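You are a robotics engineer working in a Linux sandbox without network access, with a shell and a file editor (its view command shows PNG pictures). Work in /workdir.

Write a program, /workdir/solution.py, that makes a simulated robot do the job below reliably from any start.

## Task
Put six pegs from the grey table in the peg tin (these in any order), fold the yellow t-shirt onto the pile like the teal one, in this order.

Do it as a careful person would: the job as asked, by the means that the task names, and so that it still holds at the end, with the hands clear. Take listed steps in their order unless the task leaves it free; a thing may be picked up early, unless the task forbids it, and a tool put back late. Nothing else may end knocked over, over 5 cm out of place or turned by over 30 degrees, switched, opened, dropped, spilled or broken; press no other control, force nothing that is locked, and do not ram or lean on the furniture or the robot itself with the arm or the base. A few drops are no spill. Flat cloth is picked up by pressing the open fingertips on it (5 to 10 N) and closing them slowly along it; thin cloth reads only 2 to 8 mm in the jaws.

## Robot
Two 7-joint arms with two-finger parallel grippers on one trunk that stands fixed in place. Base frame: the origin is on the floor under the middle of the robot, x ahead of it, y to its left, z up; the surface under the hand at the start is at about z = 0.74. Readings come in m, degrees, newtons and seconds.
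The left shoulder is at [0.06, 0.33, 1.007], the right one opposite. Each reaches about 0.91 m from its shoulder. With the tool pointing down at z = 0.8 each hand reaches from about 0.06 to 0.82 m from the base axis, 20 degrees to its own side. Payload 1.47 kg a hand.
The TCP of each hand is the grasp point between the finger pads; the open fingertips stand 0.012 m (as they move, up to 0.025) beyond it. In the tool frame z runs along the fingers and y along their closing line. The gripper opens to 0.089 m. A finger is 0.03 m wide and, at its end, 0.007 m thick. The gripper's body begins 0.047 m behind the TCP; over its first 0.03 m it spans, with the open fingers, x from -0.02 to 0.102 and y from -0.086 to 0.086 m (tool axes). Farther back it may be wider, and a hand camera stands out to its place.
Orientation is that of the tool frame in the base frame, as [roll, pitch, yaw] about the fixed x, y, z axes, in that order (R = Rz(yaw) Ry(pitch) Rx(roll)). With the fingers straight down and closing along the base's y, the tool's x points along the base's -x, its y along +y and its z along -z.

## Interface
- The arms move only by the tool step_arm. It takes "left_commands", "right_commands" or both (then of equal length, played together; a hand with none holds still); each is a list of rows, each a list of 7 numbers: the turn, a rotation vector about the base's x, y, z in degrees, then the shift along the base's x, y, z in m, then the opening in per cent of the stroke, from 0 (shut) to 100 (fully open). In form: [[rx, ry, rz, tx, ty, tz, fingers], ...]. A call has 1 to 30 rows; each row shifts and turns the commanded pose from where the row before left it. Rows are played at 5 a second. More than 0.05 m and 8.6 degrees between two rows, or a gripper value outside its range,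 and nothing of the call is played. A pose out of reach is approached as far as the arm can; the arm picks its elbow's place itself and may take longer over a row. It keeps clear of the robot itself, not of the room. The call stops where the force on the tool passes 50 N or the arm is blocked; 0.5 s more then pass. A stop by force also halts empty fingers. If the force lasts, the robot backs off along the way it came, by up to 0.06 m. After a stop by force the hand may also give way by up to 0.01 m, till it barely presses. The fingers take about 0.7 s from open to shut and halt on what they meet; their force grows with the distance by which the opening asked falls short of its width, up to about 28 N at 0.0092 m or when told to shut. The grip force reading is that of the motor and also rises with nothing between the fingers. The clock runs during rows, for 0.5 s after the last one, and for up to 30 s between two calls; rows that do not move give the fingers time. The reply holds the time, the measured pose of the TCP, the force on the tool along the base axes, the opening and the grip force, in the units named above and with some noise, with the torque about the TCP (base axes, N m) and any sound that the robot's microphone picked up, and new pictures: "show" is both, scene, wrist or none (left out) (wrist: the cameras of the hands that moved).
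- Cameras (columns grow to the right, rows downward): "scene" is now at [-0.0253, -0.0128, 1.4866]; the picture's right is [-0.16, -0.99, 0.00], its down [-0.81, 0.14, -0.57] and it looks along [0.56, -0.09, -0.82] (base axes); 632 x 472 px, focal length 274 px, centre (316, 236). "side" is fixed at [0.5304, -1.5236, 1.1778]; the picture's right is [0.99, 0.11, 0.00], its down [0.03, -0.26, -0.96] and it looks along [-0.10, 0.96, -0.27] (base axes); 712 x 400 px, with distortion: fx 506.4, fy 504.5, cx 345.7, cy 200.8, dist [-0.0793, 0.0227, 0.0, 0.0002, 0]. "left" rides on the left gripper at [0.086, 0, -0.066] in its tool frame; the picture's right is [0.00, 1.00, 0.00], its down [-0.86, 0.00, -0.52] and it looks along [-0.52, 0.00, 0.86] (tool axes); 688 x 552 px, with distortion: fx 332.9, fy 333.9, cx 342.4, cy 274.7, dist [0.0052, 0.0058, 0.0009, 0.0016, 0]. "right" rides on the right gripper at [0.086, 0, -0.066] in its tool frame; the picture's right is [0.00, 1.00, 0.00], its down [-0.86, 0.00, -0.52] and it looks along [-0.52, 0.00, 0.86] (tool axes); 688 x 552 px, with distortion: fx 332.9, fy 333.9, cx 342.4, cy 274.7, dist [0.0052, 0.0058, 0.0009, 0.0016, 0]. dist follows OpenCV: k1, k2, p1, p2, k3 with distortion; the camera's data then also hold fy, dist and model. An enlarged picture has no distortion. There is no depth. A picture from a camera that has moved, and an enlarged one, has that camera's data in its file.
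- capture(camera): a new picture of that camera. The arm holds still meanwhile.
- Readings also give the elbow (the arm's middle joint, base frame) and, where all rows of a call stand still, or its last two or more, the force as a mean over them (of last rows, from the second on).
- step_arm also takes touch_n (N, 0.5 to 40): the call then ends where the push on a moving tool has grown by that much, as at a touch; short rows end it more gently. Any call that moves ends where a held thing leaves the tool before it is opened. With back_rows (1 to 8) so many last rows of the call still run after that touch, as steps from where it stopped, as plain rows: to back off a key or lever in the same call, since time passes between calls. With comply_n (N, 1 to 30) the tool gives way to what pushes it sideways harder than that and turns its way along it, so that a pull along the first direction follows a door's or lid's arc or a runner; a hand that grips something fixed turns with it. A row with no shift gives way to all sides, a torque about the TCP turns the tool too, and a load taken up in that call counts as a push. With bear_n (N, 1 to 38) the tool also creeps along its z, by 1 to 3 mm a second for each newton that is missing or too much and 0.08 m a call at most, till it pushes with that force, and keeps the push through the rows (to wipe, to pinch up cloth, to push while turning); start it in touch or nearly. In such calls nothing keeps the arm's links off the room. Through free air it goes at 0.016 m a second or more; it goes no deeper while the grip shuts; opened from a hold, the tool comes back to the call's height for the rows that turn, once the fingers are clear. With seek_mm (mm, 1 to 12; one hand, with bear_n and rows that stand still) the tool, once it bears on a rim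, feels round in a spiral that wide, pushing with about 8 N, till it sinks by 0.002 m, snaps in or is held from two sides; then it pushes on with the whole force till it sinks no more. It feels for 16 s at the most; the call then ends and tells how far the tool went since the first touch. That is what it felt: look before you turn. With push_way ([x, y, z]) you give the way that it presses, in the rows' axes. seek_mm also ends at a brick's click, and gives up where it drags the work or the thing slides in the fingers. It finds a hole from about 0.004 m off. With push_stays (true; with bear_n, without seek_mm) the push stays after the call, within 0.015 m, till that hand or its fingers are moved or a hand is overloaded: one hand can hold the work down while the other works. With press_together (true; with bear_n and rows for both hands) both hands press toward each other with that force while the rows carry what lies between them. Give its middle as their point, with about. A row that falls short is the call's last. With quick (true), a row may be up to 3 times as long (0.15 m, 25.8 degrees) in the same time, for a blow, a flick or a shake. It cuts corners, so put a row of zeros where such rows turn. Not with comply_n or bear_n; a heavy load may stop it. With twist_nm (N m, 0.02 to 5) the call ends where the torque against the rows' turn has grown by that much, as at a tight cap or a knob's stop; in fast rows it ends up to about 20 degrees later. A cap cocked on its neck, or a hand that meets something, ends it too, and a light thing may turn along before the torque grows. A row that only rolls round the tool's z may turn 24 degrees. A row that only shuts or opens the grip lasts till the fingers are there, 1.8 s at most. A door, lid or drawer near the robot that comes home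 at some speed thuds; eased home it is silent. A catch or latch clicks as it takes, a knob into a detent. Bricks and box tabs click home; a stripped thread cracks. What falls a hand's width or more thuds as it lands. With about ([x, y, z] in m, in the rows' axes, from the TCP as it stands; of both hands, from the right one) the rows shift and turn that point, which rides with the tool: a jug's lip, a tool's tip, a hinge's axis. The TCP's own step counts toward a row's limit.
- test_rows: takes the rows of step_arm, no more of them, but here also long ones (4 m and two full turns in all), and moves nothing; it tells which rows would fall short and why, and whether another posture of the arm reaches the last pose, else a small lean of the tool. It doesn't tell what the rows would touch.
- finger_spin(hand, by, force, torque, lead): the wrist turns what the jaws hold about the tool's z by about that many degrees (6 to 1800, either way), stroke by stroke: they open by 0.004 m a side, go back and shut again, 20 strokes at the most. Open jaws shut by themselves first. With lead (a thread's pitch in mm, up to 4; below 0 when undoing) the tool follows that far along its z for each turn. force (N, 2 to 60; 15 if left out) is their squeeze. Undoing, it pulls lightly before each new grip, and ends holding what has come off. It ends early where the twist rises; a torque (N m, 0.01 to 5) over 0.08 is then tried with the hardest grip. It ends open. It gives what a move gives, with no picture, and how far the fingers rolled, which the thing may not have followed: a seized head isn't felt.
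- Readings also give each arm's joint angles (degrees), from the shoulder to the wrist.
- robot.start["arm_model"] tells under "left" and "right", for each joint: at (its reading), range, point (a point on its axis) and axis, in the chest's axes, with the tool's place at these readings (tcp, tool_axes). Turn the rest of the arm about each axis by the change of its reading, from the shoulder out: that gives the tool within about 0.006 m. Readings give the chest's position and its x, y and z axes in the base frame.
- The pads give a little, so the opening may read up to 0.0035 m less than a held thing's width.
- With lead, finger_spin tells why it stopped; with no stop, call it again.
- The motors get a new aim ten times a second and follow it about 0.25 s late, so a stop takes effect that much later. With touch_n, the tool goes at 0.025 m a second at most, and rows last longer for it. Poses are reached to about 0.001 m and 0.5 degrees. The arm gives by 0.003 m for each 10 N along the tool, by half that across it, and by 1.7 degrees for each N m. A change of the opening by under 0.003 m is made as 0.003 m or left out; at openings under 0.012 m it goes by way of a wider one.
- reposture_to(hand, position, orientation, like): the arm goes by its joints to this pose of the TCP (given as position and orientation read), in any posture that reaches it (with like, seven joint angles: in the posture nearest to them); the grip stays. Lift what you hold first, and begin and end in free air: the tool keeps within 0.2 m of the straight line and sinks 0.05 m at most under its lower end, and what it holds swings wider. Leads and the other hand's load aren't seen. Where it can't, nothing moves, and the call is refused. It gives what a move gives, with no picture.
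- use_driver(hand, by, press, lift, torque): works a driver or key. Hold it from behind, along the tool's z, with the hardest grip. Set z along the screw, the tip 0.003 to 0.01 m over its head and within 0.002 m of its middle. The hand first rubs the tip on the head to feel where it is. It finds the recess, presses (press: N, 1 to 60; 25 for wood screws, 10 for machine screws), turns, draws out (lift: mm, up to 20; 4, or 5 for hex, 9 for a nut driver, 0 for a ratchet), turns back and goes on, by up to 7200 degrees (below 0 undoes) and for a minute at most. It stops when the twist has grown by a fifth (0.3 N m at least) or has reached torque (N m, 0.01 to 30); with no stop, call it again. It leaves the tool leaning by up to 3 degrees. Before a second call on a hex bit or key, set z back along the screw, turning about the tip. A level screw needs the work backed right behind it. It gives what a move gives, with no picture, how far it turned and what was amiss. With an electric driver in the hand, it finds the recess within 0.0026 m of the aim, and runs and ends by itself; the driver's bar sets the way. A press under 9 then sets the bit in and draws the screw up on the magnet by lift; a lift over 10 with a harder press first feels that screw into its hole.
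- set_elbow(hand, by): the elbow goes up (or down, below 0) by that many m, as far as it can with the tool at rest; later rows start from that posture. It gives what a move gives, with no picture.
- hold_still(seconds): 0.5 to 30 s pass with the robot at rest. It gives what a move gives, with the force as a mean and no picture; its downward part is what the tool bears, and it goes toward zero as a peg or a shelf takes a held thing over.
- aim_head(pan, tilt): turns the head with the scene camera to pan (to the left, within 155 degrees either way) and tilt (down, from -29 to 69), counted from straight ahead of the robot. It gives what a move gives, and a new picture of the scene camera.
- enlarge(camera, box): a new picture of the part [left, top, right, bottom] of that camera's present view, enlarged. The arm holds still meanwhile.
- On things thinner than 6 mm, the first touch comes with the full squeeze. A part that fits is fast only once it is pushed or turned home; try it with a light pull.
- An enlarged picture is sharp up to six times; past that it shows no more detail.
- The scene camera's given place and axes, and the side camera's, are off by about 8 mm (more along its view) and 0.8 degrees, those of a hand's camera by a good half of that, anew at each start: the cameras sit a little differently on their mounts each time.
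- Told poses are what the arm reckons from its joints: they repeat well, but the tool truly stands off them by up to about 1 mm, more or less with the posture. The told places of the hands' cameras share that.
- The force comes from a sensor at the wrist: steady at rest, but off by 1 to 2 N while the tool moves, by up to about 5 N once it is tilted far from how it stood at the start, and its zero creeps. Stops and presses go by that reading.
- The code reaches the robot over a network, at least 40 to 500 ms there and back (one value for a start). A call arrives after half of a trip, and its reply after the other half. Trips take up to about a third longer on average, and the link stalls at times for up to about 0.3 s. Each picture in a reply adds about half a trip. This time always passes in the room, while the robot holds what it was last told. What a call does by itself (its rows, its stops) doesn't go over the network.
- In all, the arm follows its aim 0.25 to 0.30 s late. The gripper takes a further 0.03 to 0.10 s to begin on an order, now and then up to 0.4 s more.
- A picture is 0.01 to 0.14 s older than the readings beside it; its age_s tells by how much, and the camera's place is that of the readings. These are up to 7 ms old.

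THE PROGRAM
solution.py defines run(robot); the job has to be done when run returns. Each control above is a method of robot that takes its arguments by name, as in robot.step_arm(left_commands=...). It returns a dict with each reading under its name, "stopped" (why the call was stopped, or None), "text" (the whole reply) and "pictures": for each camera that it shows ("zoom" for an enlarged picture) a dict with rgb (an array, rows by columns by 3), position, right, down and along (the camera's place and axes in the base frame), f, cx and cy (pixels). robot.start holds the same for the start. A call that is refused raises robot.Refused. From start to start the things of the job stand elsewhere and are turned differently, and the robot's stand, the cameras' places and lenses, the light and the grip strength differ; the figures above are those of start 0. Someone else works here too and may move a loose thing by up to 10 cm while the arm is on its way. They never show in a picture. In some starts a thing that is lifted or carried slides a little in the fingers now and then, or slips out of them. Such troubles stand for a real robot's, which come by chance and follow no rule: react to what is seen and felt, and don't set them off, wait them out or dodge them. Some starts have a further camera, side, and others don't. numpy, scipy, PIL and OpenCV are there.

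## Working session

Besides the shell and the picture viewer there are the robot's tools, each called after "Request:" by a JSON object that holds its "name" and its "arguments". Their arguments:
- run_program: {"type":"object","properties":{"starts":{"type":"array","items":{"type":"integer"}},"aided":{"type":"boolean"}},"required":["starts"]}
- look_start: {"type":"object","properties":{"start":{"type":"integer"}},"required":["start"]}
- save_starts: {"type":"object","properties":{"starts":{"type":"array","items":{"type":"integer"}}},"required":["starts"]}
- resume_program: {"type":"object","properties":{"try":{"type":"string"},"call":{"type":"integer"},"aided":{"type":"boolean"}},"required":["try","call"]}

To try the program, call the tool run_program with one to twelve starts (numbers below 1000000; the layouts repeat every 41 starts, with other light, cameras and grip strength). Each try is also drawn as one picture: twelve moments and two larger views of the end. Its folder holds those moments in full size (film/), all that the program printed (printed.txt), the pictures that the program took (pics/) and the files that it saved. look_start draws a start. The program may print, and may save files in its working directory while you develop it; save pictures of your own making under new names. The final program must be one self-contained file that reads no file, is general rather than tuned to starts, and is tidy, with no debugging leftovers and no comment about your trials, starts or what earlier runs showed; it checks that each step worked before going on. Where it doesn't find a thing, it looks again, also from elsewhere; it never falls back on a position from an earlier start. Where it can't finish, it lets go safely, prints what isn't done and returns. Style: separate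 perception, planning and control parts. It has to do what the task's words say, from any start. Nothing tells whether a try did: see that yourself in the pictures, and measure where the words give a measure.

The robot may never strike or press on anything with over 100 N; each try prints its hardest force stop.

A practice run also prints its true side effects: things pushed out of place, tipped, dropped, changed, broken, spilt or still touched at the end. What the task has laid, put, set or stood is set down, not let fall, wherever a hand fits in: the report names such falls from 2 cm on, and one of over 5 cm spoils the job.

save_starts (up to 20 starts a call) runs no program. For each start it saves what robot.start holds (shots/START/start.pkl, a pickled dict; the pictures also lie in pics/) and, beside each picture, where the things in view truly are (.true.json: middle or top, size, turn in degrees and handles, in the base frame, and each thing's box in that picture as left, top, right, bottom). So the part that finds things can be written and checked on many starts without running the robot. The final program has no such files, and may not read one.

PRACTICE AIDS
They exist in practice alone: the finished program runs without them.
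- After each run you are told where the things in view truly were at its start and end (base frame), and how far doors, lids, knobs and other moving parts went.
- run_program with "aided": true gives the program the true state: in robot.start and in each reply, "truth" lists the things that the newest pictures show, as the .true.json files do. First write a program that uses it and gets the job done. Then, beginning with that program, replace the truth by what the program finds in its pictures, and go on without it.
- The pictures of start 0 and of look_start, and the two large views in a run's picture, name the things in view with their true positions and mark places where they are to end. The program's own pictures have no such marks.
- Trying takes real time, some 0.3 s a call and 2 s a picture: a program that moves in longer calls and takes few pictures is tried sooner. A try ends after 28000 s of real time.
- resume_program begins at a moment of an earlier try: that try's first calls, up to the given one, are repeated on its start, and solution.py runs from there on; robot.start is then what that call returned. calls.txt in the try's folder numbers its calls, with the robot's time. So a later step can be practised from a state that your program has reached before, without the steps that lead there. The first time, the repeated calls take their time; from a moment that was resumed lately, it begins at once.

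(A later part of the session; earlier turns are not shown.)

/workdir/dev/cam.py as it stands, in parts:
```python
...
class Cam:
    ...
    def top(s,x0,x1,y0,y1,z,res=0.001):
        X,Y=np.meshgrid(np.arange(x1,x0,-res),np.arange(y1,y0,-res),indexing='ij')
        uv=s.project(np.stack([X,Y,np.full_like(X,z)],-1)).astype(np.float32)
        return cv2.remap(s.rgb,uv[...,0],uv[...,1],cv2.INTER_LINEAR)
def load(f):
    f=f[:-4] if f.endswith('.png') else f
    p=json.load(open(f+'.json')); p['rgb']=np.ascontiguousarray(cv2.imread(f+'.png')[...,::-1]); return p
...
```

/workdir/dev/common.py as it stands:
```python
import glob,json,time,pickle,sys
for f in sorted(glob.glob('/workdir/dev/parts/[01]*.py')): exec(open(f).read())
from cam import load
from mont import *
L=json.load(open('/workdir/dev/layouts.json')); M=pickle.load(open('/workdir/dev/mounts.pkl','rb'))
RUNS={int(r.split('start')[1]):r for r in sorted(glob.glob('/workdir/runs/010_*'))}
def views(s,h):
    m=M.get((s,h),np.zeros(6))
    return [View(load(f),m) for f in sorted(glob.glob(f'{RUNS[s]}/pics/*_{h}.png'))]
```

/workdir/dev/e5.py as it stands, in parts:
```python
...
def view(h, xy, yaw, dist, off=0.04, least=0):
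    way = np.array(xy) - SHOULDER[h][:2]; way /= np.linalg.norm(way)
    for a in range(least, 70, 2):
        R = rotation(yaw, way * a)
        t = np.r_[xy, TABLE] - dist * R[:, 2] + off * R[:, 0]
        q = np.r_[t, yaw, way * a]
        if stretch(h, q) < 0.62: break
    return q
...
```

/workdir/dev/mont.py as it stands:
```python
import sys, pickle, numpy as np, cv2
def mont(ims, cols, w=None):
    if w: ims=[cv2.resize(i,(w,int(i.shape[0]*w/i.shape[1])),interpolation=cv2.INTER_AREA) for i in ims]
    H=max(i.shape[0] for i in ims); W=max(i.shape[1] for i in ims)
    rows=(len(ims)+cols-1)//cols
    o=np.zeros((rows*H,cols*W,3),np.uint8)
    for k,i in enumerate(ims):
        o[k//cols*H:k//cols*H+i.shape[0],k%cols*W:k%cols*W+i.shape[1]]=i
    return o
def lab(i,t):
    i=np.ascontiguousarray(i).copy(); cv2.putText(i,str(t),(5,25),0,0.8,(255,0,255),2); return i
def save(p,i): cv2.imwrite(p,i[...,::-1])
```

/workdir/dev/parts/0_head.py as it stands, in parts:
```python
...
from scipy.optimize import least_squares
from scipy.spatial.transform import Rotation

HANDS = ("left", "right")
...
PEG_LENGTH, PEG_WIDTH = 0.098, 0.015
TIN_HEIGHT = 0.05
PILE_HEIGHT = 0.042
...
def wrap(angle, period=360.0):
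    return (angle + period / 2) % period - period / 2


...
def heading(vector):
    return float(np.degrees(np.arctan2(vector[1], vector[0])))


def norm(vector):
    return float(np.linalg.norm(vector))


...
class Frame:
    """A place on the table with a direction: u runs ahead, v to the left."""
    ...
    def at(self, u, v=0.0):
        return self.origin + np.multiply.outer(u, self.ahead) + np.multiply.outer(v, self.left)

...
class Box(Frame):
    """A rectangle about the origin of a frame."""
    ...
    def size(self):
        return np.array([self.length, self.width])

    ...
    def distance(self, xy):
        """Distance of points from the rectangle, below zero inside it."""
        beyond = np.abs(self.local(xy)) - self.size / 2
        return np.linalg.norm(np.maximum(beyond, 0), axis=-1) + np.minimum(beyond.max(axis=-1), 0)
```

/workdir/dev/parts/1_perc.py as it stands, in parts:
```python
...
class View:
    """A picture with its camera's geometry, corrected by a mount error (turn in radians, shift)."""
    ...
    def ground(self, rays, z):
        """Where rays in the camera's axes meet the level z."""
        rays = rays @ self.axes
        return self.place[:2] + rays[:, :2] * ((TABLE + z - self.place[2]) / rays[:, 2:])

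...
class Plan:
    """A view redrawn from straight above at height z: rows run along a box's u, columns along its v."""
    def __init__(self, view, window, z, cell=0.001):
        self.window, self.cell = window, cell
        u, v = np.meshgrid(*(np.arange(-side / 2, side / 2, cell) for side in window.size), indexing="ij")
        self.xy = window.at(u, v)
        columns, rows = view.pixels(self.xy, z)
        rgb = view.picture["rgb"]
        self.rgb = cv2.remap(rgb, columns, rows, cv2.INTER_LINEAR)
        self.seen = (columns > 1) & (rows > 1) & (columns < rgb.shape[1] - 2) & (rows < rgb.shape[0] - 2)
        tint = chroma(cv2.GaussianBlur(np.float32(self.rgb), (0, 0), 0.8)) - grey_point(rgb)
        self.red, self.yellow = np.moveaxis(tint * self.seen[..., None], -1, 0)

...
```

```bash
cd /workdir/dev; cat > parts/1_percb.py <<'E'


def ramp(value, low, high):
    return np.clip((value - low) / (high - low), 0, 1)


def is_yellow(plan):
    return (plan.yellow > 0.55) & (plan.red < 0.3 * plan.yellow + 0.02)


def is_teal(plan):
    return (plan.red < -0.45) & (plan.yellow > -0.28)


def is_red(plan):
    return (plan.red > 0.75) & (plan.red > 0.9 * plan.yellow)


def woodiness(plan):
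    share = plan.red / np.maximum(plan.yellow, 0.05)
    wood = ramp(plan.red, 0.09, 0.19) * ramp(plan.yellow, 0.1, 0.2) * ramp(share, 0.25, 0.33) * ramp(plan.red, 0.75, 0.55)
    return cv2.morphologyEx(np.float32(wood), cv2.MORPH_CLOSE, np.ones((3, 3)))


def largest_patch(mask, cell, least_area):
    """The largest patch of a mask with its holes filled, or None if it is too small."""
    mask = cv2.morphologyEx(np.uint8(mask), cv2.MORPH_OPEN, np.ones((3, 3)))
    outline = max(cv2.findContours(mask, cv2.RETR_EXTERNAL, cv2.CHAIN_APPROX_SIMPLE)[0], key=cv2.contourArea, default=None)
    if outline is None or cv2.contourArea(outline) * cell ** 2 < least_area:
        return None
    return cv2.drawContours(np.zeros_like(mask), [outline], 0, 1, cv2.FILLED) > 0


def bounding_box(points, about=0.0):
    """The smallest rectangle round points, turned by less than 45 degrees from a direction."""
    angle = about + wrap(cv2.minAreaRect(np.float32(points))[2] - about, 90)
    return box_along(points, angle)


def box_along(points, angle):
    frame = Frame(np.zeros(2), angle)
    local = frame.local(points)
    low, high = np.percentile(local, [0.1, 99.9], axis=0)
    return Box(frame.at(*(low + high) / 2), angle, *(high - low))


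def find_pegs(view, window, least_score=0.5):
    """The pegs lying in a window, the clearest first."""
    plan = Plan(view, window, PEG_WIDTH / 2 + 0.001, 0.002)
    wood = np.where(plan.seen, woodiness(plan), 0.6).astype(np.float32)
    steps = np.arange(-38, 39) * plan.cell
    around = np.dstack(np.meshgrid(steps, steps, indexing="ij"))
    angles = np.arange(0, 180, 7.5)
    scores = []
    for angle in angles:
        along, across = np.moveaxis(np.abs(Frame(np.zeros(2), angle).local(around)), -1, 0)
        body = (along < 0.044) & (across < 0.005)
        flanks = (along < 0.044) & (across > 0.012) & (across < 0.018)
        ends = (along > 0.057) & (along < 0.073) & (across < 0.007)
        kernel = body / body.sum() - 0.8 * flanks / flanks.sum() - ends / ends.sum()
        scores.append(cv2.filter2D(wood, -1, np.float32(kernel), borderType=cv2.BORDER_REPLICATE))
    best, turn = np.max(scores, axis=0), angles[np.argmax(scores, axis=0)]
    pegs = []
    while best.max() > least_score:
        cell = np.unravel_index(best.argmax(), best.shape)
        peg = Box(plan.xy[cell], window.angle + turn[cell], PEG_LENGTH, PEG_WIDTH)
        for _ in range(2):
            peg = centre_peg(peg, plan.xy, wood)
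        find_pegs.scores.append(best.max())
        best[peg.distance(plan.xy) < 0.004] = 0
        best[cell] = 0
        if all(norm(peg.origin - other.origin) > 0.012 for other in pegs):
            pegs.append(peg)
        else:
            find_pegs.scores.pop()
    return pegs
find_pegs.scores = []


def centre_peg(peg, xy, wood):
    inside = (peg.distance(xy) < 0.004) & (wood > 0.3)
    if inside.sum() < 20:
        return peg
    centre = np.average(xy[inside], axis=0, weights=wood[inside])
    axis = np.linalg.eigh(np.cov(xy[inside].T, aweights=wood[inside]))[1][:, 1]
    return replace(peg, origin=centre, angle=heading(axis))


def footprint(view, window, colour, levels, least_area, cell=0.002):
    """The points covered by an upright thing: those that show its colour at its foot and at its top."""
    plans = [Plan(view, window, z, cell) for z in levels]
    patches = [largest_patch(colour(plan), cell, least_area) for plan in plans]
    if any(patch is None for patch in patches):
        return None
    common = np.all(patches, axis=0)
    if common.sum() * cell ** 2 < least_area:
        return None
    rim = cv2.dilate(np.uint8(common), np.ones((5, 5))) > 0
    return plans[0].xy[common] if all(plan.seen[rim].all() for plan in plans) else None


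def find_tin(view, window):
    points = footprint(view, window, is_red, (0.01, TIN_HEIGHT), 0.01)
    tin = points is not None and bounding_box(points)
    return tin if tin and 0.125 < tin.size.min() and tin.size.max() < 0.19 else None


def find_pile(view, window):
    """The teal shirt on top of the pile; u points to its collar."""
    points = footprint(view, window, is_teal, (PILE_HEIGHT - 0.014, PILE_HEIGHT - 0.006), 0.025, 0.001)
    pile = points is not None and square_up(points, bounding_box(points, window.angle), (0.1, 0.7))
    return pile if pile and 0.2 < pile.length < 0.27 and 0.165 < pile.width < 0.22 else None


def side_lines(points, box, span):
    """The right and left edges of a patch, over a span of the box's length, as lines v = a u + b."""
    u, v = box.local(points).T
    stations = (np.linspace(*span, 20) - 0.5) * box.length
    slices = [(station, v[np.abs(u - station) < 0.002]) for station in stations]
    edges = np.array([(station, cut.min(), cut.max()) for station, cut in slices if len(cut)])
    return [np.array(theilslopes(edges[:, side], edges[:, 0], method="joint")[:2]) for side in (1, 2)]


def square_up(points, box, span):
    """The box round points that runs along their two straight sides."""
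    right, left = side_lines(points, box, span)
    return box_along(points, box.angle + np.degrees(np.arctan((right[0] + left[0]) / 2)))


def find_cloth(view, window, level=0.004, cell=0.001):
    """The points covered by the yellow shirt, if all of it is in view."""
    return footprint(view, window, is_yellow, (level,), 0.02, cell)
E
sed -i 's/^from scipy.spatial.transform import Rotation/from scipy.spatial.transform import Rotation\nfrom scipy.stats import theilslopes/' parts/0_head.py
cat > t3.py <<'E'
exec(open('common.py').read())
ZONE=Box(np.array([0.62,-0.05]),0,0.9,1.6)
def ev(pegs,T,tol):
    out=[]
    for p,sc in zip(pegs,find_pegs.scores):
        t=min(T['pegs'],key=lambda q:norm(np.array(q[:2])-p.origin)); e=p.origin-t[:2]
        out.append((norm(e)<tol,sc,p,Frame(np.zeros(2),t[2]).local(e),wrap(p.angle-t[2],180)))
    find_pegs.scores.clear(); return out
for s in RUNS:
    T=L[str(s)]; sc=views(s,'scene')[1]; zs=[View(load(f)) for f in sorted(glob.glob(RUNS[s]+'/pics/*zoom.png'))]
    line=f'{s:3d}'
    for nm,V in (('scene',[sc]),('zoom',zs)):
        o=[x for v in V for x in ev(find_pegs(v,ZONE,0.3),T,0.04)]
        line+=f' {nm} ok{[round(float(x[1]),2) for x in o if x[0]]} FP{[(round(float(x[1]),2),*x[2].origin.round(2).tolist()) for x in o if not x[0]]}'
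    print(line)
    errs=[];fp=[]
    for h in HANDS:
        for v in views(s,h)[-3:]:
            c=v.ground(np.array([[0,-0.14,1.]]),0)[0]
            o=ev(find_pegs(v,Box(c,0,.34,.34),0.3),T,0.015)
            g=[x for x in o if norm(x[2].origin-c)<0.03 and x[0]]
            errs.append((round(float(g[0][1]),2),*np.round(g[0][3]*1e3).astype(int).tolist(),round(g[0][4])) if g else None); fp+=[round(float(x[1]),2) for x in o if not x[0]]
    print('     wrist',errs,'FP',fp)
E
python3 t3.py
```

```text
 12 scene ok[0.97, 0.94, 0.94, 0.79, 0.73, 0.46, 0.35, 0.34, 0.32] FP[(0.72, 0.78, 0.24), (0.65, 0.86, 0.37), (0.63, 0.73, 0.27), (0.61, 0.68, 0.43), (0.59, 0.84, 0.29), (0.58, 0.41, -0.23), (0.57, 0.83, 0.42), (0.53, 0.4, -0.37), (0.52, 0.4, -0.56), (0.51, 0.6, 0.62), (0.5, 0.63, 0.27), (0.49, 0.4, -0.76), (0.49, 0.41, -0.3), (0.48, 0.72, 0.45), (0.48, 0.4, -0.43), (0.48, 0.41, -0.19), (0.45, 0.4, -0.5), (0.45, 0.65, 0.7), (0.45, 0.27, -0.73), (0.45, 0.62, 0.33), (0.45, 0.52, 0.45), (0.44, 0.4, 0.15), (0.43, 0.72, 0.24), (0.42, 0.4, -0.67), (0.41, 0.53, 0.69), (0.41, 0.44, -0.83), (0.4, 0.54, 0.58), (0.4, 0.4, -0.61), (0.39, 0.67, 0.25), (0.38, 0.4, -0.81), (0.38, 0.24, -0.18), (0.37, 0.37, 0.14), (0.36, 0.29, -0.78), (0.34, 0.62, 0.61), (0.34, 0.27, -0.7), (0.34, 0.38, -0.76), (0.33, 0.63, 0.67), (0.32, 0.37, 0.02), (0.32, 0.4, -0.07), (0.31, 0.54, 0.65), (0.31, 0.37, 0.21), (0.31, 0.78, 0.44), (0.3, 0.39, -0.69), (0.3, 0.86, 0.4), (0.3, 0.38, -0.12), (0.3, 0.2, 0.61)] zoom ok[0.99, 0.97, 0.97, 0.39, 0.39, 0.33, 0.31, 0.31, 0.3, 1.0, 0.99, 0.98, 0.34, 0.32] FP[(0.7, 0.64, 0.35), (0.64, 0.61, 0.66), (0.57, 0.68, 0.26), (0.51, 0.4, 0.2), (0.47, 0.64, 0.69), (0.47, 0.67, 0.72), (0.46, 0.43, 0.71), (0.46, 0.41, 0.12), (0.45, 0.73, 0.25), (0.44, 0.65, 0.39), (0.43, 0.55, 0.69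), (0.41, 0.63, 0.32), (0.38, 0.65, 0.72), (0.37, 0.49, 0.45), (0.36, 0.4, 0.04), (0.36, 0.41, 0.32), (0.36, 0.54, 0.72), (0.35, 0.49, 0.47), (0.35, 0.54, 0.58), (0.34, 0.77, 0.25), (0.34, 0.44, 0.68), (0.34, 0.66, 0.41), (0.34, 0.41, 0.69), (0.32, 0.33, 0.19), (0.31, 0.37, 0.11), (0.31, 0.51, 0.63), (0.31, 0.52, 0.52)]
     wrist [(1.0, -1, 2, -1), (0.91, 5, -2, 0), (1.0, 4, -2, 0), (1.0, -1, 1, 0), (1.0, 1, -1, 0), (1.0, 0, 0, 0)] FP [0.52, 0.45, 0.42, 0.33, 0.33, 0.59, 0.3, 0.55, 0.54, 0.44, 0.42, 0.4, 0.32, 0.31, 0.6, 0.45, 0.36, 0.34, 0.33, 0.55, 0.36, 0.35, 0.34, 0.31, 0.53, 0.45, 0.43, 0.39, 0.36, 0.34, 0.33]
 14 scene ok[1.0, 1.0, 1.0, 0.99, 0.99, 0.99, 0.31, 0.31, 0.3] FP[(0.8, 0.67, 0.45), (0.5, 0.64, 0.43), (0.48, 0.35, -0.52), (0.48, 0.35, -0.72), (0.46, 0.35, -0.33), (0.46, 0.54, 0.68), (0.46, 0.35, -0.67), (0.44, 0.65, 0.01), (0.43, 0.36, -0.28), (0.42, 0.68, 0.47), (0.4, 0.35, -0.39), (0.37, 0.35, -0.44), (0.37, 0.35, -0.57), (0.36, 0.32, 0.32), (0.35, 0.36, -0.1), (0.33, 0.5, 0.64), (0.33, 0.42, 0.72), (0.32, 0.36, -0.15), (0.32, 0.49, 0.55), (0.32, 0.18, -0.6), (0.31, 0.36, -0.21), (0.31, 0.18, -0.49), (0.3, 0.36, -0.03)] zoom ok[1.0, 1.0, 0.99, 0.32, 0.31, 1.0, 0.99, 0.98, 0.32, 0.31] FP[(0.79, 0.67, 0.45), (0.51, 0.53, 0.68), (0.46, 0.36, 0.25), (0.45, 0.36, 0.13), (0.45, 0.42, 0.73), (0.41, 0.65, 0.43), (0.39, 0.36, 0.18), (0.38, 0.44, 0.58), (0.37, 0.59, 0.73), (0.36, 0.36, 0.29), (0.36, 0.53, 0.66), (0.35, 0.65, 0.01), (0.34, 0.36, 0.09), (0.31, 0.64, 0.04), (0.3, 0.67, 0.46), (0.53, 0.35, -0.7), (0.49, 0.35, -0.39), (0.47, 0.35, -0.49), (0.47, 0.35, -0.64), (0.45, 0.35, -0.55), (0.37, 0.35, -0.23), (0.33, 0.35, -0.18), (0.33, 0.35, -0.34), (0.32, 0.4, -0.41)]
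     wrist [(1.0, 3, 0, 5), (0.99, 0, -1, 5), (1.0, 3, 1, 4), (0.99, 4, 0, 1), (1.0, 0, 1, 1), (1.0, 1, -1, 1)] FP [0.47, 0.37, 0.36, 0.33, 0.3, 0.45, 0.43, 0.36, 0.36, 0.33, 0.31, 0.31, 0.57, 0.48, 0.47, 0.35, 0.3, 0.3, 0.48, 0.48, 0.34, 0.32, 0.72, 0.49, 0.4, 0.36, 0.33, 0.32]
 17 scene ok[1.0, 1.0, 0.96, 0.95, 0.92, 0.69, 0.32, 0.32] FP[(0.69, 0.71, 0.44), (0.52, 0.67, 0.42), (0.45, 0.42, -0.83), (0.43, 0.31, -0.27), (0.41, 0.31, 0.12), (0.41, 0.6, -0.03), (0.39, 0.31, -0.13), (0.38, 0.31, -0.37), (0.37, 1.04, 0.19), (0.36, 0.31, -0.22), (0.35, 1.03, 0.11), (0.34, 1.04, 0.25), (0.34, 0.31, -0.05), (0.34, 0.31, 0.06), (0.34, 0.66, 0.41), (0.33, 0.31, 0.17), (0.32, 0.29, 0.27), (0.32, 1.04, 0.33)] zoom ok[0.95, 0.93, 0.88, 0.37, 0.3, 1.0, 0.97, 0.97, 0.31] FP[(0.57, 0.7, 0.44), (0.46, 0.67, 0.42), (0.38, 0.58, 0.72), (0.37, 0.54, 0.68), (0.35, 0.57, 0.63), (0.34, 0.59, 0.71), (0.33, 0.3, 0.29), (0.32, 0.43, 0.56), (0.55, 0.42, -0.83), (0.39, 1.0, -0.83), (0.32, 0.61, -0.1), (0.31, 0.6, -0.03), (0.31, 0.6, 0.0)]
     wrist [(1.0, 0, 0, 2), (0.96, 1, 0, 2), (0.81, 0, 0, 0), (1.0, 3, -1, 0), (1.0, 2, -1, 0), (1.0, 2, 1, 0)] FP [0.48, 0.57, 0.37, 0.35, 0.32, 0.74, 0.53, 0.38, 0.3, 0.92, 0.35, 0.31, 0.46, 0.43, 0.39, 0.33, 0.5, 0.41, 0.34, 0.32, 0.3]
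 18 scene ok[1.0, 0.98, 0.94, 0.93, 0.91, 0.87, 0.33, 0.32, 0.32] FP[(0.58, 0.51, 0.06), (0.54, 0.21, -0.81), (0.52, 0.21, -0.79), (0.49, 0.2, -0.53), (0.45, 0.21, -0.46), (0.43, 0.7, 0.52), (0.42, 0.21, 0.37), (0.42, 0.2, -0.32), (0.42, 0.45, -0.84), (0.4, 0.21, -0.75), (0.39, 0.22, -0.65), (0.39, 0.44, 0.66), (0.39, 0.43, 0.71), (0.38, 0.51, 0.02), (0.37, 0.18, 0.32), (0.37, 0.2, -0.27), (0.37, 0.36, 0.64), (0.37, 0.19, -0.56), (0.37, 0.22, 0.42), (0.36, 0.45, 0.68), (0.35, 0.22, 0.31), (0.35, 0.25, 0.46), (0.34, 0.22, 0.17), (0.34, 0.21, -0.42), (0.33, 0.19, 0.3), (0.31, 0.21, 0.53), (0.31, 0.2, 0.62), (0.31, 0.33, 0.64), (0.31, 0.21, 0.48), (0.31, 0.2, -0.34), (0.3, 0.39, 0.61), (0.3, 0.22, 0.23)] zoom ok[1.0, 0.97, 0.96, 1.0, 1.0, 0.99, 0.32] FP[(0.4, 0.7, 0.52), (0.39, 0.51, 0.06), (0.35, 0.42, 0.61), (0.33, 0.45, 0.66), (0.33, 0.42, 0.63), (0.32, 0.37, 0.65), (0.31, 0.51, -0.0), (0.5, 0.44, -0.84)]
     wrist [(0.99, 1, -1, 1), (1.0, 1, -1, 0), (0.99, 3, 2, 0), (1.0, 3, 0, 1), (1.0, 2, 1, 1), (1.0, 3, 0, 0)] FP [0.54, 0.44, 0.4, 0.39, 0.36, 0.35, 0.35, 0.32, 0.32, 0.65, 0.59, 0.33, 0.42, 0.33, 0.76, 0.37, 0.33, 0.32, 0.52, 0.51, 0.47, 0.44, 0.44, 0.33, 0.31, 0.63, 0.34, 0.31]
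 20 scene ok[1.0, 0.99, 0.98, 0.98, 0.96, 0.92, 0.33, 0.33, 0.32, 0.32] FP[(0.85, 0.7, 0.46), (0.59, 0.41, 0.26), (0.58, 0.4, -0.53), (0.54, 0.41, 0.05), (0.53, 0.7, 0.07), (0.5, 0.41, -0.6), (0.49, 0.41, 0.13), (0.48, 0.66, 0.45), (0.43, 0.41, 0.29), (0.41, 0.47, 0.65), (0.41, 0.57, 0.72), (0.37, 0.41, -0.66), (0.36, 0.41, -0.5), (0.35, 0.39, -0.75), (0.35, 0.71, 0.03), (0.34, 0.7, 0.44), (0.33, 0.34, 0.37), (0.32, 0.37, -0.78), (0.32, 0.57, 0.67), (0.32, 0.4, -0.83), (0.32, 0.41, -0.07), (0.32, 0.65, 0.44), (0.32, 0.41, -0.22), (0.32, 0.37, -0.76), (0.31, 0.5, 0.64), (0.3, 0.4, -0.51)] zoom ok[1.0, 1.0, 0.95, 0.34, 0.34, 0.34, 0.32, 0.32, 1.0, 1.0, 0.99, 0.34, 0.33, 0.32, 0.32, 0.32] FP[(0.78, 0.7, 0.46), (0.6, 0.41, 0.26), (0.51, 0.4, 0.04), (0.49, 0.71, 0.0), (0.46, 0.7, 0.1), (0.44, 0.41, 0.14), (0.44, 0.73, 0.04), (0.44, 0.71, 0.07), (0.41, 0.66, 0.45), (0.41, 0.41, 0.3), (0.4, 0.52, 0.63), (0.39, 0.41, 0.38), (0.36, 0.41, 0.2), (0.35, 0.34, 0.21), (0.35, 0.55, 0.66), (0.32, 0.3, 0.19), (0.31, 0.64, 0.44), (0.31, 0.4, 0.28), (0.49, 0.43, -0.83), (0.42, 0.71, 0.0), (0.37, 0.72, 0.04), (0.34, 0.38, -0.74), (0.32, 0.39, -0.82), (0.32, 0.4, -0.62), (0.32, 0.4, -0.46), (0.31, 0.32, -0.75)]
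     wrist [(1.0, 2, 2, -2), (0.99, 2, 2, -1), (0.99, 2, -1, -1), (1.0, 1, 0, -1), (1.0, 2, 0, -1), (0.99, 2, 0, 0)] FP [0.42, 0.32, 0.82, 0.58, 0.44, 0.43, 0.35, 0.35, 0.32, 0.63, 0.54, 0.41, 0.38, 0.33, 0.31, 0.34]
 21 scene ok[1.0, 1.0, 1.0, 0.99, 0.99, 0.93, 0.35, 0.32, 0.32, 0.32] FP[(0.64, 0.21, -0.35), (0.62, 0.21, 0.28), (0.57, 0.21, -0.62), (0.5, 0.23, -0.48), (0.48, 0.21, -0.75), (0.46, 0.44, 0.71), (0.45, 0.24, 0.57), (0.44, 0.23, -0.43), (0.43, 0.23, -0.34), (0.43, 0.22, -0.61), (0.42, 0.23, -0.54), (0.41, 0.19, 0.22), (0.41, 0.19, -0.67), (0.39, 0.45, 0.7), (0.39, 0.21, -0.2), (0.39, 0.22, -0.71), (0.37, 0.21, -0.28), (0.37, 0.21, -0.69), (0.36, 0.23, 0.28), (0.36, 0.21, -0.24), (0.36, 0.56, 0.52), (0.36, 0.19, 0.13), (0.35, 0.24, -0.06), (0.35, 0.21, -0.66), (0.34, 0.19, -0.3), (0.34, 0.21, 0.22), (0.33, 0.46, 0.71), (0.33, 0.21, -0.3), (0.33, 0.24, 0.55), (0.33, 0.23, 0.62), (0.32, 0.18, -0.01), (0.32, 0.21, -0.64), (0.31, 0.42, 0.71), (0.31, 0.21, -0.32), (0.3, 0.21, 0.25), (0.3, 0.21, -0.25), (0.3, 0.18, 0.08)] zoom ok[1.0, 1.0, 0.99, 0.34, 0.32, 0.31, 1.0, 1.0, 1.0, 0.33, 0.33, 0.31] FP[(0.7, 0.45, 0.71), (0.52, 0.36, 0.71), (0.48, 0.44, 0.69), (0.44, 0.33, 0.69), (0.4, 0.47, 0.71), (0.34, 0.56, 0.52), (0.3, 0.34, 0.71), (0.3, 0.52, 0.16)]
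     wrist [(1.0, 0, 1, 1), (1.0, 3, 2, 0), (0.98, 2, 2, 0), (1.0, 2, 0, 0), (1.0, 3, 1, 0), (1.0, 3, 0, 0)] FP [0.5, 0.31, 0.43, 0.34, 0.32, 0.31, 0.65, 0.36, 0.33, 0.69, 0.5, 0.44, 0.42, 0.41, 0.44, 0.39, 0.35, 0.33, 0.33, 0.61, 0.38, 0.37, 0.31, 0.31]
 22 scene ok[0.99, 0.98, 0.98, 0.95, 0.93, 0.81, 0.43, 0.36] FP[(0.6, 0.7, 0.11), (0.58, 0.54, 0.67), (0.56, 0.4, 0.28), (0.51, 0.4, 0.3), (0.5, 0.4, 0.1), (0.46, 0.52, 0.68), (0.45, 0.37, -0.75), (0.45, 0.69, 0.14), (0.45, 0.7, 0.04), (0.44, 0.4, 0.06), (0.44, 0.39, 0.03), (0.42, 0.38, 0.3), (0.41, 0.7, 0.07), (0.41, 0.4, 0.23), (0.39, 0.37, -0.38), (0.38, 0.37, -0.83), (0.37, 0.28, -0.64), (0.36, 0.5, 0.67), (0.36, 0.38, -0.79), (0.36, 0.38, 0.25), (0.36, 0.39, 0.08), (0.35, 0.33, 0.4), (0.35, 0.21, -0.53), (0.35, 0.38, -0.4), (0.35, 0.39, -0.54), (0.35, 0.34, -0.76), (0.34, 0.4, -0.61), (0.33, 0.33, 0.34), (0.33, 0.38, 0.14), (0.33, 0.4, 0.15), (0.33, 0.41, -0.67), (0.33, 0.38, -0.2), (0.32, 0.45, 0.36), (0.32, 0.38, 0.07), (0.31, 0.4, -0.83), (0.31, 0.48, 0.68), (0.31, 0.32, 0.22), (0.31, 0.28, -0.59), (0.31, 0.38, -0.3), (0.31, 0.39, -0.51), (0.31, 0.2, -0.6)] zoom ok[1.0, 0.99, 0.98, 0.46, 0.36, 1.0, 0.99, 0.99, 0.33, 0.31] FP[(0.63, 0.54, 0.68), (0.51, 0.71, 0.04), (0.49, 0.69, 0.14), (0.45, 0.72, 0.07), (0.44, 0.71, 0.1), (0.41, 0.52, 0.68), (0.33, 0.4, 0.28), (0.32, 0.35, 0.25), (0.31, 0.71, 0.06), (0.31, 0.45, 0.35), (0.31, 0.38, 0.39), (0.31, 0.37, 0.29), (0.49, 0.71, 0.04), (0.34, 0.37, -0.83), (0.33, 0.79, -0.12), (0.33, 0.4, -0.82), (0.32, 0.86, 0.01), (0.31, 0.38, -0.82)]
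     wrist [(0.89, 0, 1, 1), (1.0, 0, 0, 1), (1.0, 1, 0, 1), (0.99, 1, -1, 0), (1.0, 2, -1, 1), (1.0, 0, 0, 0)] FP [0.59, 0.56, 0.47, 0.31, 0.52, 0.49, 0.4, 0.37, 0.46, 0.44, 0.39, 0.34, 0.32, 0.3, 0.54, 0.42, 0.63, 0.53, 0.4, 0.37, 0.36, 0.36, 0.34, 0.32, 0.31]
 37 scene ok[0.99, 0.98, 0.97, 0.97, 0.97, 0.94, 0.32, 0.31, 0.31, 0.3] FP[(0.84, 0.9, 0.4), (0.55, 0.67, 0.01), (0.38, 0.5, 0.56), (0.37, 0.37, 0.2), (0.37, 0.67, -0.04), (0.36, 0.5, -0.4), (0.35, 0.37, 0.12), (0.35, 0.19, -0.66), (0.34, 0.37, 0.31), (0.31, 0.37, -0.01), (0.3, 0.53, 0.59)] zoom ok[0.99, 0.99, 0.99, 0.32, 0.31, 0.31, 1.0, 1.0, 1.0, 0.33, 0.33, 0.32, 0.32, 0.31, 0.3] FP[(0.52, 0.89, 0.4), (0.42, 0.66, 0.04), (0.41, 0.67, 0.01), (0.39, 0.49, 0.56), (0.39, 0.53, 0.59), (0.39, 0.69, -0.03), (0.33, 0.52, 0.72), (0.31, 0.51, 0.59), (0.42, 0.51, -0.39), (0.4, 0.67, -0.06), (0.39, 0.66, 0.04), (0.36, 0.67, 0.01), (0.35, 0.69, -0.03)]
     wrist [(1.0, 3, -2, 1), (1.0, 3, 0, 0), (1.0, 0, 0, 1), (1.0, 2, 0, 1), (1.0, 2, 1, 0), (1.0, 4, 1, 1)] FP [0.75, 0.69, 0.65, 0.44, 0.34, 0.53, 0.36, 0.33, 0.6, 0.53, 0.42, 0.34, 0.57, 0.53, 0.41, 0.37, 0.35, 0.52, 0.44, 0.31]
 38 scene ok[1.0, 0.99, 0.99, 0.99, 0.99, 0.84, 0.34, 0.3] FP[(0.52, 0.37, -0.18), (0.47, 0.34, 0.17), (0.47, 0.51, -0.4), (0.47, 0.98, 0.43), (0.46, 0.86, 0.29), (0.46, 0.36, 0.16), (0.45, 0.76, 0.42), (0.44, 0.36, 0.04), (0.43, 0.37, -0.35), (0.41, 0.34, 0.25), (0.4, 0.54, 0.6), (0.39, 0.37, -0.04), (0.38, 0.38, -0.76), (0.38, 0.5, 0.5), (0.37, 0.24, -0.67), (0.37, 0.36, -0.49), (0.37, 0.58, 0.67), (0.36, 0.37, -0.13), (0.36, 0.19, -0.11), (0.35, 0.61, 0.7), (0.34, 0.62, 0.51), (0.34, 0.36, -0.26), (0.34, 0.36, -0.43), (0.33, 0.51, 0.73), (0.33, 0.91, 0.29), (0.33, 0.37, -0.4), (0.32, 0.19, -0.42), (0.32, 0.22, -0.17), (0.32, 0.2, -0.7), (0.31,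 0.37, -0.68), (0.31, 0.33, -0.81), (0.31, 0.22, -0.25), (0.31, 0.3, -0.75), (0.31, 0.37, -0.24), (0.31, 0.76, 0.54), (0.31, 0.63, 0.72), (0.3, 0.98, 0.38)] zoom ok[0.99, 0.99, 0.97, 0.31, 0.3, 1.0, 1.0, 1.0, 0.34, 0.32, 0.31, 0.3] FP[(0.5, 0.36, 0.28), (0.45, 0.57, 0.65), (0.43, 0.36, 0.14), (0.43, 0.41, 0.71), (0.43, 0.87, 0.29), (0.42, 0.49, 0.73), (0.41, 0.51, 0.53), (0.41, 0.68, 0.0), (0.4, 0.27, 0.1), (0.39, 0.51, 0.7), (0.39, 0.44, 0.69), (0.37, 0.49, 0.59), (0.37, 0.5, 0.58), (0.37, 0.69, -0.03), (0.35, 0.49, 0.7), (0.33, 0.76, 0.42), (0.32, 0.34, 0.25), (0.31, 0.34, 0.12), (0.31, 0.47, 0.59), (0.5, 0.51, -0.4), (0.43, 1.06, 0.01), (0.43, 0.37, -0.02), (0.33, 0.45, -0.2), (0.33, 0.43, -0.17), (0.32, 0.68, -0.03), (0.31, 0.37, -0.08)]
     wrist [(1.0, 0, 1, 0), (1.0, 2, 1, -1), (1.0, 1, -1, 0), (0.99, 3, 1, 0), (1.0, 0, -1, 0), (0.99, 3, 1, 0)] FP [0.7, 0.68, 0.59, 0.42, 0.39, 0.39, 0.39, 0.39, 0.34, 0.33, 0.32, 0.38, 0.34, 0.32, 0.48, 0.45, 0.44, 0.36, 0.31, 0.84, 0.58, 0.5, 0.45, 0.4, 0.31, 0.3, 0.48, 0.46, 0.39, 0.87, 0.63, 0.62, 0.55, 0.37, 0.37, 0.31, 0.3]
  6 scene ok[1.0, 0.99, 0.96, 0.95, 0.95, 0.91, 0.36, 0.32, 0.3] FP[(0.83, 0.58, 0.5), (0.52, 0.56, 0.53), (0.47, 0.57, 0.57), (0.46, 0.47, -0.84), (0.45, 0.38, -0.47), (0.44, 0.18, -0.15), (0.44, 0.31, -0.59), (0.43, 0.2, -0.35), (0.42, 0.18, -0.29), (0.42, 0.35, 0.31), (0.41, 0.34, -0.44), (0.41, 0.39, -0.66), (0.41, 0.67, 0.15), (0.39, 0.39, -0.72), (0.38, 1.05, -0.78), (0.37, 0.38, -0.52), (0.36, 0.57, 0.48), (0.35, 0.38, 0.12), (0.35, 0.32, 0.39), (0.34, 0.37, 0.22), (0.34, 0.38, -0.59), (0.34, 0.38, -0.16), (0.33, 0.38, 0.01), (0.33, 0.36, 0.33), (0.33, 0.56, 0.49), (0.32, 0.24, 0.34), (0.31, 0.38, -0.1), (0.31, 0.38, 0.07), (0.31, 0.18, -0.21), (0.3, 0.38, -0.34)] zoom ok[1.0, 0.99, 0.98, 0.35, 0.33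, 1.0, 1.0, 0.97, 0.37, 0.31, 0.31] FP[(0.8, 0.58, 0.5), (0.41, 0.32, 0.39), (0.35, 0.67, 0.15), (0.31, 0.56, 0.55), (0.59, 1.05, -0.77), (0.49, 0.46, -0.84), (0.41, 0.38, -0.63), (0.4, 0.38, -0.45), (0.37, 0.38, -0.51), (0.36, 0.35, -0.76), (0.35, 0.36, -0.8), (0.35, 0.38, -0.56), (0.32, 0.38, -0.68)]
     wrist [(0.99, 0, 0, 0), (1.0, 4, 1, 0), (0.99, 0, 0, 0), (1.0, 3, 0, 0), (0.99, 2, 0, 0), (1.0, 2, 0, 1)] FP [0.74, 0.71, 0.4, 0.61, 0.52, 0.36, 0.33, 0.31, 0.31, 0.31, 0.55, 0.44, 0.4, 0.36, 0.35, 0.33, 0.32, 0.51, 0.33, 0.66, 0.6, 0.59]
  7 scene ok[1.0, 0.98, 0.98, 0.96, 0.94, 0.9, 0.33, 0.31, 0.31] FP[(0.75, 0.49, 0.29), (0.64, 0.41, 0.72), (0.61, 0.41, 0.5), (0.47, 0.27, -0.66), (0.46, 0.51, 0.62), (0.45, 0.28, -0.57), (0.44, 0.51, 0.64), (0.44, 0.57, -0.1), (0.43, 0.28, -0.24), (0.41, 0.28, -0.48), (0.4, 0.27, 0.46), (0.37, 0.27, -0.71), (0.37, 0.45, 0.3), (0.36, 0.38, 0.51), (0.35, 0.52, 0.63), (0.35, 0.48, 0.71), (0.34, 0.17, 0.27), (0.34, 0.28, -0.43), (0.34, 0.28, -0.3), (0.33, 0.31, 0.45), (0.32, 0.49, 0.72), (0.31, 0.28, -0.38), (0.31, 0.28, -0.18), (0.31, 0.3, 0.65), (0.31, 0.19, -0.58), (0.3, 0.31, 0.67), (0.3, 0.58, -0.15), (0.3, 0.49, 0.32), (0.3, 0.5, 0.71)] zoom ok[1.0, 0.99, 0.86, 0.33, 0.31, 1.0, 0.99, 0.99, 0.35, 0.34, 0.32] FP[(0.49, 0.49, 0.29), (0.46, 0.41, 0.72), (0.4, 0.48, 0.71), (0.32, 0.36, 0.68), (0.32, 0.49, 0.62), (0.32, 0.44, 0.46), (0.3, 0.34, 0.69), (0.33, 0.6, -0.72), (0.32, 0.57, -0.1)]
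     wrist [(1.0, 1, -1, -1), (0.78, 2, -1, -1), (1.0, 1, 1, -1), (1.0, 2, 0, 0), (0.92, 3, -1, 0), (1.0, 2, 0, -1)] FP [0.63, 0.61, 0.48, 0.47, 0.36, 0.32, 0.33, 0.44, 0.42, 0.38, 0.37, 0.55, 0.45, 0.35]
  8 scene ok[0.99, 0.98, 0.96, 0.94, 0.86, 0.59, 0.39, 0.38, 0.34, 0.33, 0.32, 0.32, 0.31] FP[(0.77, 0.59, 0.29), (0.55, 0.55, -0.8), (0.53, 0.37, -0.47), (0.52, 0.37, -0.12), (0.52, 0.61, 0.69), (0.51, 0.19, 0.29), (0.51, 0.37, 0.16), (0.51, 0.37, -0.62), (0.5, 0.37, -0.71), (0.5, 0.37, -0.22), (0.48, 0.37, 0.11), (0.46, 0.63, 0.67), (0.46, 0.64, 0.72), (0.45, 0.37, -0.4), (0.45, 0.37, -0.8), (0.44, 0.37, -0.52), (0.43, 0.37, -0.34), (0.43, 0.37, -0.27), (0.41, 0.37, 0.26), (0.39, 0.35, 0.22), (0.38, 0.54, 0.56), (0.38, 0.57, 0.74), (0.37, 0.34, 0.13), (0.37, 0.18, 0.1), (0.36, 0.51, 0.7), (0.35, 0.5, 0.47), (0.34, 0.37, -0.08), (0.34, 0.77, 0.26), (0.34, 0.18, -0.02), (0.34, 0.19, 0.22), (0.33, 0.64, 0.7), (0.33, 0.3, -0.83), (0.32, 0.71, 0.2), (0.32, 0.62, 0.19), (0.32, 0.19, -0.34), (0.31, 0.29, 0.11)] zoom ok[1.0, 1.0, 0.99, 0.34, 0.99, 0.98, 0.95, 0.35, 0.32, 0.32, 0.32, 0.31] FP[(0.6, 0.62, 0.68), (0.4, 0.36, 0.24), (0.4, 0.41, 0.72), (0.39, 0.36, 0.11), (0.39, 0.37, 0.11), (0.38, 0.55, 0.71), (0.37, 0.52, 0.61), (0.37, 0.5, 0.6), (0.36, 0.67, 0.19), (0.34, 0.4, 0.7), (0.33, 0.52, 0.48), (0.32, 0.48, 0.46), (0.3, 0.35, 0.11), (0.3, 0.46, 0.5), (0.44, 0.48, -0.46), (0.41, 0.55, -0.8)]
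     wrist [(1.0, 2, 2, -1), (1.0, 1, 0, 0), (1.0, 1, -2, -1), (1.0, 2, 0, 0), (1.0, 1, -1, 0), (1.0, 2, 0, 0)] FP [0.35, 0.32, 0.86, 0.37, 0.31, 0.44, 0.58, 0.4, 0.51, 0.37]
```

```bash
cd /workdir/dev; python3 - <<'E'
s=open('parts/1_percb.py').read()
a=s.index('def find_pegs'); b=s.index('def centre_peg')
s=s[:a]+'''def find_pegs(view, window):
    """The pegs that lie in a window, on the table or on cloth."""
    plan = Plan(view, window, PEG_WIDTH / 2 + 0.001, 0.002)
    wood = np.where(plan.seen, woodiness(plan), 0.6).astype(np.float32)
    steps = np.arange(-38, 39) * plan.cell
    around = np.dstack(np.meshgrid(steps, steps, indexing="ij"))
    angles = np.arange(0, 180, 7.5)
    scores = []
    for angle in angles:
        along, across = np.moveaxis(np.abs(Frame(np.zeros(2), angle).local(around)), -1, 0)
        body = (along < 0.044) & (across < 0.005)
        flanks = (along < 0.044) & (across > 0.012) & (across < 0.018)
        ends = (along > 0.057) & (along < 0.073) & (across < 0.007)
        kernel = body / body.sum() - 0.8 * flanks / flanks.sum() - ends / ends.sum()
        scores.append(cv2.filter2D(wood, -1, np.float32(kernel), borderType=cv2.BORDER_REPLICATE))
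    best, turn = np.max(scores, axis=0), angles[np.argmax(scores, axis=0)]
    pegs = []
    while best.max() > 0.5:
        row, column = np.unravel_index(best.argmax(), best.shape)
        near = np.s_[max(row - 40, 0):row + 41, max(column - 40, 0):column + 41]
        peg = Box(plan.xy[row, column], window.angle + turn[row, column], PEG_LENGTH, PEG_WIDTH)
        best[near][peg.distance(plan.xy[near]) < 0.004] = 0
        for _ in range(2):
            peg = centre_peg(peg, plan.xy[near], wood[near])
        if is_peg(peg, plan, wood, near) and all(norm(peg.origin - other.origin) > 0.012 for other in pegs):
            pegs.append(peg)
    return pegs


def is_peg(peg, plan, wood, near):
    """A peg is wood all through and has table or cloth round it, unlike floor boards or the table's edge."""
    distance = peg.distance(plan.xy[near])
    body, ring = distance < -0.003, (distance > 0.005) & (distance < 0.016)
    red, yellow, light = plan.red[near], plan.yellow[near], plan.rgb[near].max(axis=2)
    if not body.any() or not plan.seen[near][body].all():
        return False
    grey = (np.abs(red) < 0.14) & (np.abs(yellow) < 0.25) & (light > 0.3 * np.median(light[body]))
    support = np.mean((grey | is_yellow(plan)[near])[ring])
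    is_peg.info = (wood[near][body].mean(), np.median(red[body]), support, np.median(light[body]) / np.median(light[ring]))
    is_peg.all.append((peg, is_peg.info))
    return wood[near][body].mean() > 0.85 and np.median(red[body]) > 0.2 and support > 0.5
is_peg.all = []


'''+s[b:]
open('parts/1_percb.py','w').write(s)
E
cat > t3.py <<'E'
exec(open('common.py').read())
ZONE=Box(np.array([0.62,-0.05]),0,0.9,1.6)
TP={};FP={}
def ev(v,w,T,tol,kind,s):
    is_peg.all.clear(); pegs=find_pegs(v,w)
    for p,info in is_peg.all:
        t=min(T['pegs'],key=lambda q:norm(np.array(q[:2])-p.origin)); ok=norm(p.origin-t[:2])<tol and abs(wrap(p.angle-t[2],180))<15
        acc=any(p is q for q in pegs)
        if ok: TP.setdefault(kind,[]).append((*info,acc))
        elif acc: FP.setdefault(kind,[]).append((s,p.origin.round(2).tolist(),np.round(info,2).tolist()))
for s in RUNS:
    T=L[str(s)]; sc=views(s,'scene')[1]; zs=[View(load(f)) for f in sorted(glob.glob(RUNS[s]+'/pics/*zoom.png'))]
    ev(sc,ZONE,T,0.04,'scene',s)
    for z in zs: ev(z,ZONE,T,0.04,'zoom',s)
    for h in HANDS:
        for v in views(s,h)[-4:]:
            c=v.ground(np.array([[0,-0.14,1.]]),0)[0]
            ev(v,Box(c,0,.4,.4),T,0.02,'wrist',s)
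for k in TP:
    a=np.array(TP[k]); print(k,len(a),'accepted',a[:,4].sum(),np.round(np.percentile(a[:,:4],[0,3,10,50],axis=0).T,2).tolist()); print('  FP',FP.get(k))
E
python3 t3.py
```

```text
scene 71 accepted 57.0 [[0.56, 0.8, 0.92, 0.99], [0.18, 0.19, 0.2, 0.23], [0.18, 0.27, 0.73, 1.0], [0.9, 0.96, 1.03, 1.37]]
  FP [(12, [0.41, -0.23], [0.99, 0.27, 0.93, 1.02]), (12, [0.4, -0.37], [1.0, 0.25, 0.94, 1.07]), (12, [0.4, -0.56], [1.0, 0.26, 0.9, 1.06]), (17, [0.67, 0.42], [0.9, 0.38, 0.52, 0.31]), (18, [0.21, -0.79], [0.88, 0.25, 0.7, 1.04]), (20, [0.4, -0.53], [0.98, 0.24, 0.95, 1.05]), (21, [0.21, -0.35], [1.0, 0.26, 0.65, 0.38]), (21, [0.21, 0.28], [0.91, 0.37, 0.75, 0.96]), (21, [0.23, -0.48], [1.0, 0.27, 0.9, 0.33]), (22, [0.54, 0.67], [0.93, 0.23, 0.56, 0.77]), (38, [0.37, -0.18], [0.9, 0.32, 0.89, 1.4]), (7, [0.41, 0.5], [0.88, 0.25, 0.94, 1.22]), (8, [0.37, -0.47], [1.0, 0.3, 0.89, 1.42]), (8, [0.37, -0.12], [0.99, 0.3, 0.91, 1.06]), (8, [0.19, 0.29], [0.98, 0.29, 0.55, 0.92]), (8, [0.37, 0.16], [0.99, 0.32, 0.73, 1.09]), (8, [0.37, -0.62], [1.0, 0.26, 0.89, 1.73]), (8, [0.37, 0.12], [0.98, 0.35, 0.69, 1.1]), (8, [0.37, -0.71], [1.0, 0.23, 0.88, 2.2])]
zoom 72 accepted 68.0 [[0.86, 0.97, 0.99, 1.0], [0.17, 0.2, 0.21, 0.24], [0.62, 0.83, 0.94, 1.0], [0.96, 0.97, 1.06, 1.34]]
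  FP [(12, [0.64, 0.35], [0.94, 0.23, 0.51, 0.51]), (12, [0.4, 0.2], [0.93, 0.23, 0.84, 1.55]), (14, [0.35, -0.7], [1.0, 0.27, 0.92, 1.01]), (20, [0.41, 0.26], [0.9, 0.28, 0.84, 1.12]), (21, [0.45, 0.71], [0.91, 0.26, 0.77, 0.19]), (21, [0.36, 0.71], [0.86, 0.31, 0.64, 0.52]), (22, [0.54, 0.68], [0.97, 0.21, 0.61, 0.71])]
wrist 153 accepted 144.0 [[0.77, 0.82, 0.96, 1.0], [0.24, 0.25, 0.26, 0.29], [0.66, 0.72, 0.85, 1.0], [0.51, 0.91, 1.08, 1.32]]
  FP [(12, [0.46, 0.27], [1.0, 0.35, 0.68, 0.21]), (12, [0.35, -0.42], [0.95, 0.2, 0.55, 1.16]), (17, [0.43, 0.45], [0.93, 0.29, 0.67, 0.3]), (17, [0.49, 0.39], [0.88, 0.29, 0.68, 0.05]), (17, [0.57, -0.56], [0.94, 0.21, 0.55, 0.12]), (17, [0.31, -0.17], [0.86, 0.27, 0.67, 0.16]), (18, [0.41, 0.27], [0.99, 0.35, 0.73, 0.08]), (18, [0.3, -0.62], [0.92, 0.3, 0.93, 0.11]), (20, [0.75, 0.51], [1.0, 0.33, 0.51, 0.34]), (20, [0.78, 0.51], [0.97, 0.31, 0.57, 0.32]), (22, [0.43, 0.42], [0.93, 0.2, 0.72, 0.72]), (37, [0.75, 0.51], [0.85, 0.24, 0.65, 0.38]), (37, [0.75, 0.2], [0.87, 0.4, 0.62, 0.08]), (37, [0.43, 0.26], [0.91, 0.28, 0.78, 0.12]), (37, [0.48, -0.47], [1.0, 0.35, 0.68, 0.08]), (38, [0.77, 0.53], [0.91, 0.32, 0.58, 0.47]), (38, [0.37, 0.06], [0.88, 0.32, 0.59, 0.06]), (38, [0.41, 0.34], [0.97, 0.21, 0.79, 0.55]), (38, [0.26, -0.51], [0.99, 0.29, 0.52, 2.62]), (38, [0.62, -0.19], [0.86, 0.27, 0.5, 0.94]), (38, [0.37, -0.18], [0.94, 0.3, 0.93, 0.9]), (38, [0.37, -0.25], [0.89, 0.3, 0.71, 1.21]), (6, [0.48, 0.27], [0.97, 0.35, 0.94, 0.09]), (6, [0.8, 0.16], [0.91, 0.26, 0.98, 0.05]), (6, [0.68, 0.39], [0.95, 0.26, 0.68, 0.09]), (6, [0.44, 0.41], [0.94, 0.3, 0.75, 0.07]), (6, [0.47, -0.67], [0.96, 0.41, 0.78, 0.1]), (7, [0.41, -0.75], [0.85, 0.29, 0.98, 0.12]), (8, [0.44, -0.52], [0.85, 0.33, 0.62, 1.72])]
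```

```bash
cd /workdir/dev; python3 - <<'E'
s=open('parts/1_percb.py').read()
a=s.index('def is_peg'); b=s.index('def centre_peg')
s=s[:a]+'''def is_peg(peg, plan, wood, near):
    """A peg is light wood all through and ends on table or cloth, unlike floor boards or the table's edge."""
    red, yellow, light = plan.red[near], plan.yellow[near], plan.rgb[near].max(axis=2)
    distance = peg.distance(plan.xy[near])
    body, ring = distance < -0.003, (distance > 0.005) & (distance < 0.016)
    if not body.any() or not plan.seen[near][body].all() or wood[near][body].mean() < 0.75:
        return False
    tint, shine = np.median(red[body]), np.median(light[body])
    grey = (np.abs(red) < 0.45 * tint) & (np.abs(yellow) < 0.25) & (light > 0.35 * shine) & (light < 1.4 * shine)
    support = grey | (is_yellow(plan)[near] & (light < 2.5 * shine))
    u, v = np.moveaxis(peg.local(plan.xy[near]), -1, 0)
    ends = [(way * u > 0.057) & (way * u < 0.078) & (np.abs(v) < 0.005) for way in (1, -1)]
    clear = max(support[end].mean() if end.any() else 0 for end in ends)
    is_peg.all.append((peg, (wood[near][body].mean(), tint, support[ring].mean(), clear)))
    return tint > 0.15 and support[ring].mean() > 0.5 and clear > 0.8
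is_peg.all = []


'''+s[b:]
s=s.replace("        self.seen = (columns","XX")
open('parts/1_percb.py','w').write(s)
E
python3 t3.py
cat > t4.py <<'E'
exec(open('common.py').read())
ZONE=Box(np.array([0.62,-0.05]),0,0.9,1.6)
def d(b,t,per): 
    return 'None' if b is None else '%s %+.1f %s'%(np.round((b.origin-t[:2])*1e3).astype(int),wrap(b.angle-t[2],per),np.round(b.size*1e3).astype(int))
for s in RUNS:
    T=L[str(s)]; sc=views(s,'scene')[1]
    tin=find_tin(sc,ZONE); pile=find_pile(sc,ZONE); c=find_cloth(sc,ZONE,cell=.002); sh=square_up(c,bounding_box(c),(0.08,0.5))
    tw=find_tin(views(s,'left')[5],Box(np.array(T['tin'][:2]),0,.4,.4))
    r=views(s,'right'); pw=find_pile(r[5],Box(np.array(T['teal'][:2]),0,.4,.4))
    print(s,'tin',d(tin,T['tin'],90),'|',d(tw,T['tin'],90),' pile',d(pile,T['teal'],360),'|',d(pw,T['teal'],360) if len(r)>8 else '-',' shirt',d(sh,T['shirt'],360))
E
python3 t4.py
```

```text
scene 70 accepted 65.0 [[0.76, 0.84, 0.92, 0.99], [0.18, 0.19, 0.2, 0.23], [0.15, 0.3, 0.78, 1.0], [0.02, 0.74, 1.0, 1.0]]
  FP [(20, [0.4, -0.53], [0.98, 0.24, 0.52, 1.0]), (22, [0.7, 0.11], [0.82, 0.39, 0.97, 1.0]), (7, [0.41, 0.5], [0.88, 0.25, 0.91, 1.0])]
zoom 72 accepted 72.0 [[0.86, 0.97, 0.99, 1.0], [0.17, 0.2, 0.21, 0.24], [0.52, 0.71, 0.91, 1.0], [0.96, 1.0, 1.0, 1.0]]
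  FP None
wrist 153 accepted 148.0 [[0.77, 0.82, 0.96, 1.0], [0.24, 0.25, 0.26, 0.29], [0.07, 0.65, 0.84, 1.0], [0.0, 0.77, 1.0, 1.0]]
  FP [(12, [0.59, 0.17], [0.76, 0.29, 0.9, 1.0]), (12, [0.4, -0.36], [0.76, 0.18, 0.56, 1.0]), (12, [0.32, -0.52], [0.87, 0.2, 0.61, 1.0]), (12, [0.4, -0.32], [0.83, 0.19, 0.61, 1.0]), (14, [0.52, 0.32], [0.75, 0.32, 1.0, 1.0]), (22, [0.49, -0.47], [0.78, 0.27, 1.0, 1.0]), (8, [0.51, -0.68], [0.78, 0.27, 0.72, 1.0])]
12 tin [-19  -5] -1.4 [169 157] | [3 2] +0.0 [160 151]  pile [-25  11] -0.9 [213 179] | -  shirt [-362 -100] -67.6 [1234  500]Traceback (most recent call last):
  File "/workdir/dev/t4.py", line 7, in <module>
    tin=find_tin(sc,ZONE); pile=find_pile(sc,ZONE); c=find_cloth(sc,ZONE,cell=.002); sh=square_up(c,bounding_box(c),(0.08,0.5))
                                                                                                    ~~~~~~~~~~~~^^^
  File "<string>", line 36, in bounding_box
cv2.error: OpenCV(4.12.0) :-1: error: (-5:Bad argument) in function 'minAreaRect'
> Overload resolution failed:
>  - points is not a numpy array, neither a scalar
>  - Expected Ptr<cv::UMat> for argument 'points'
```

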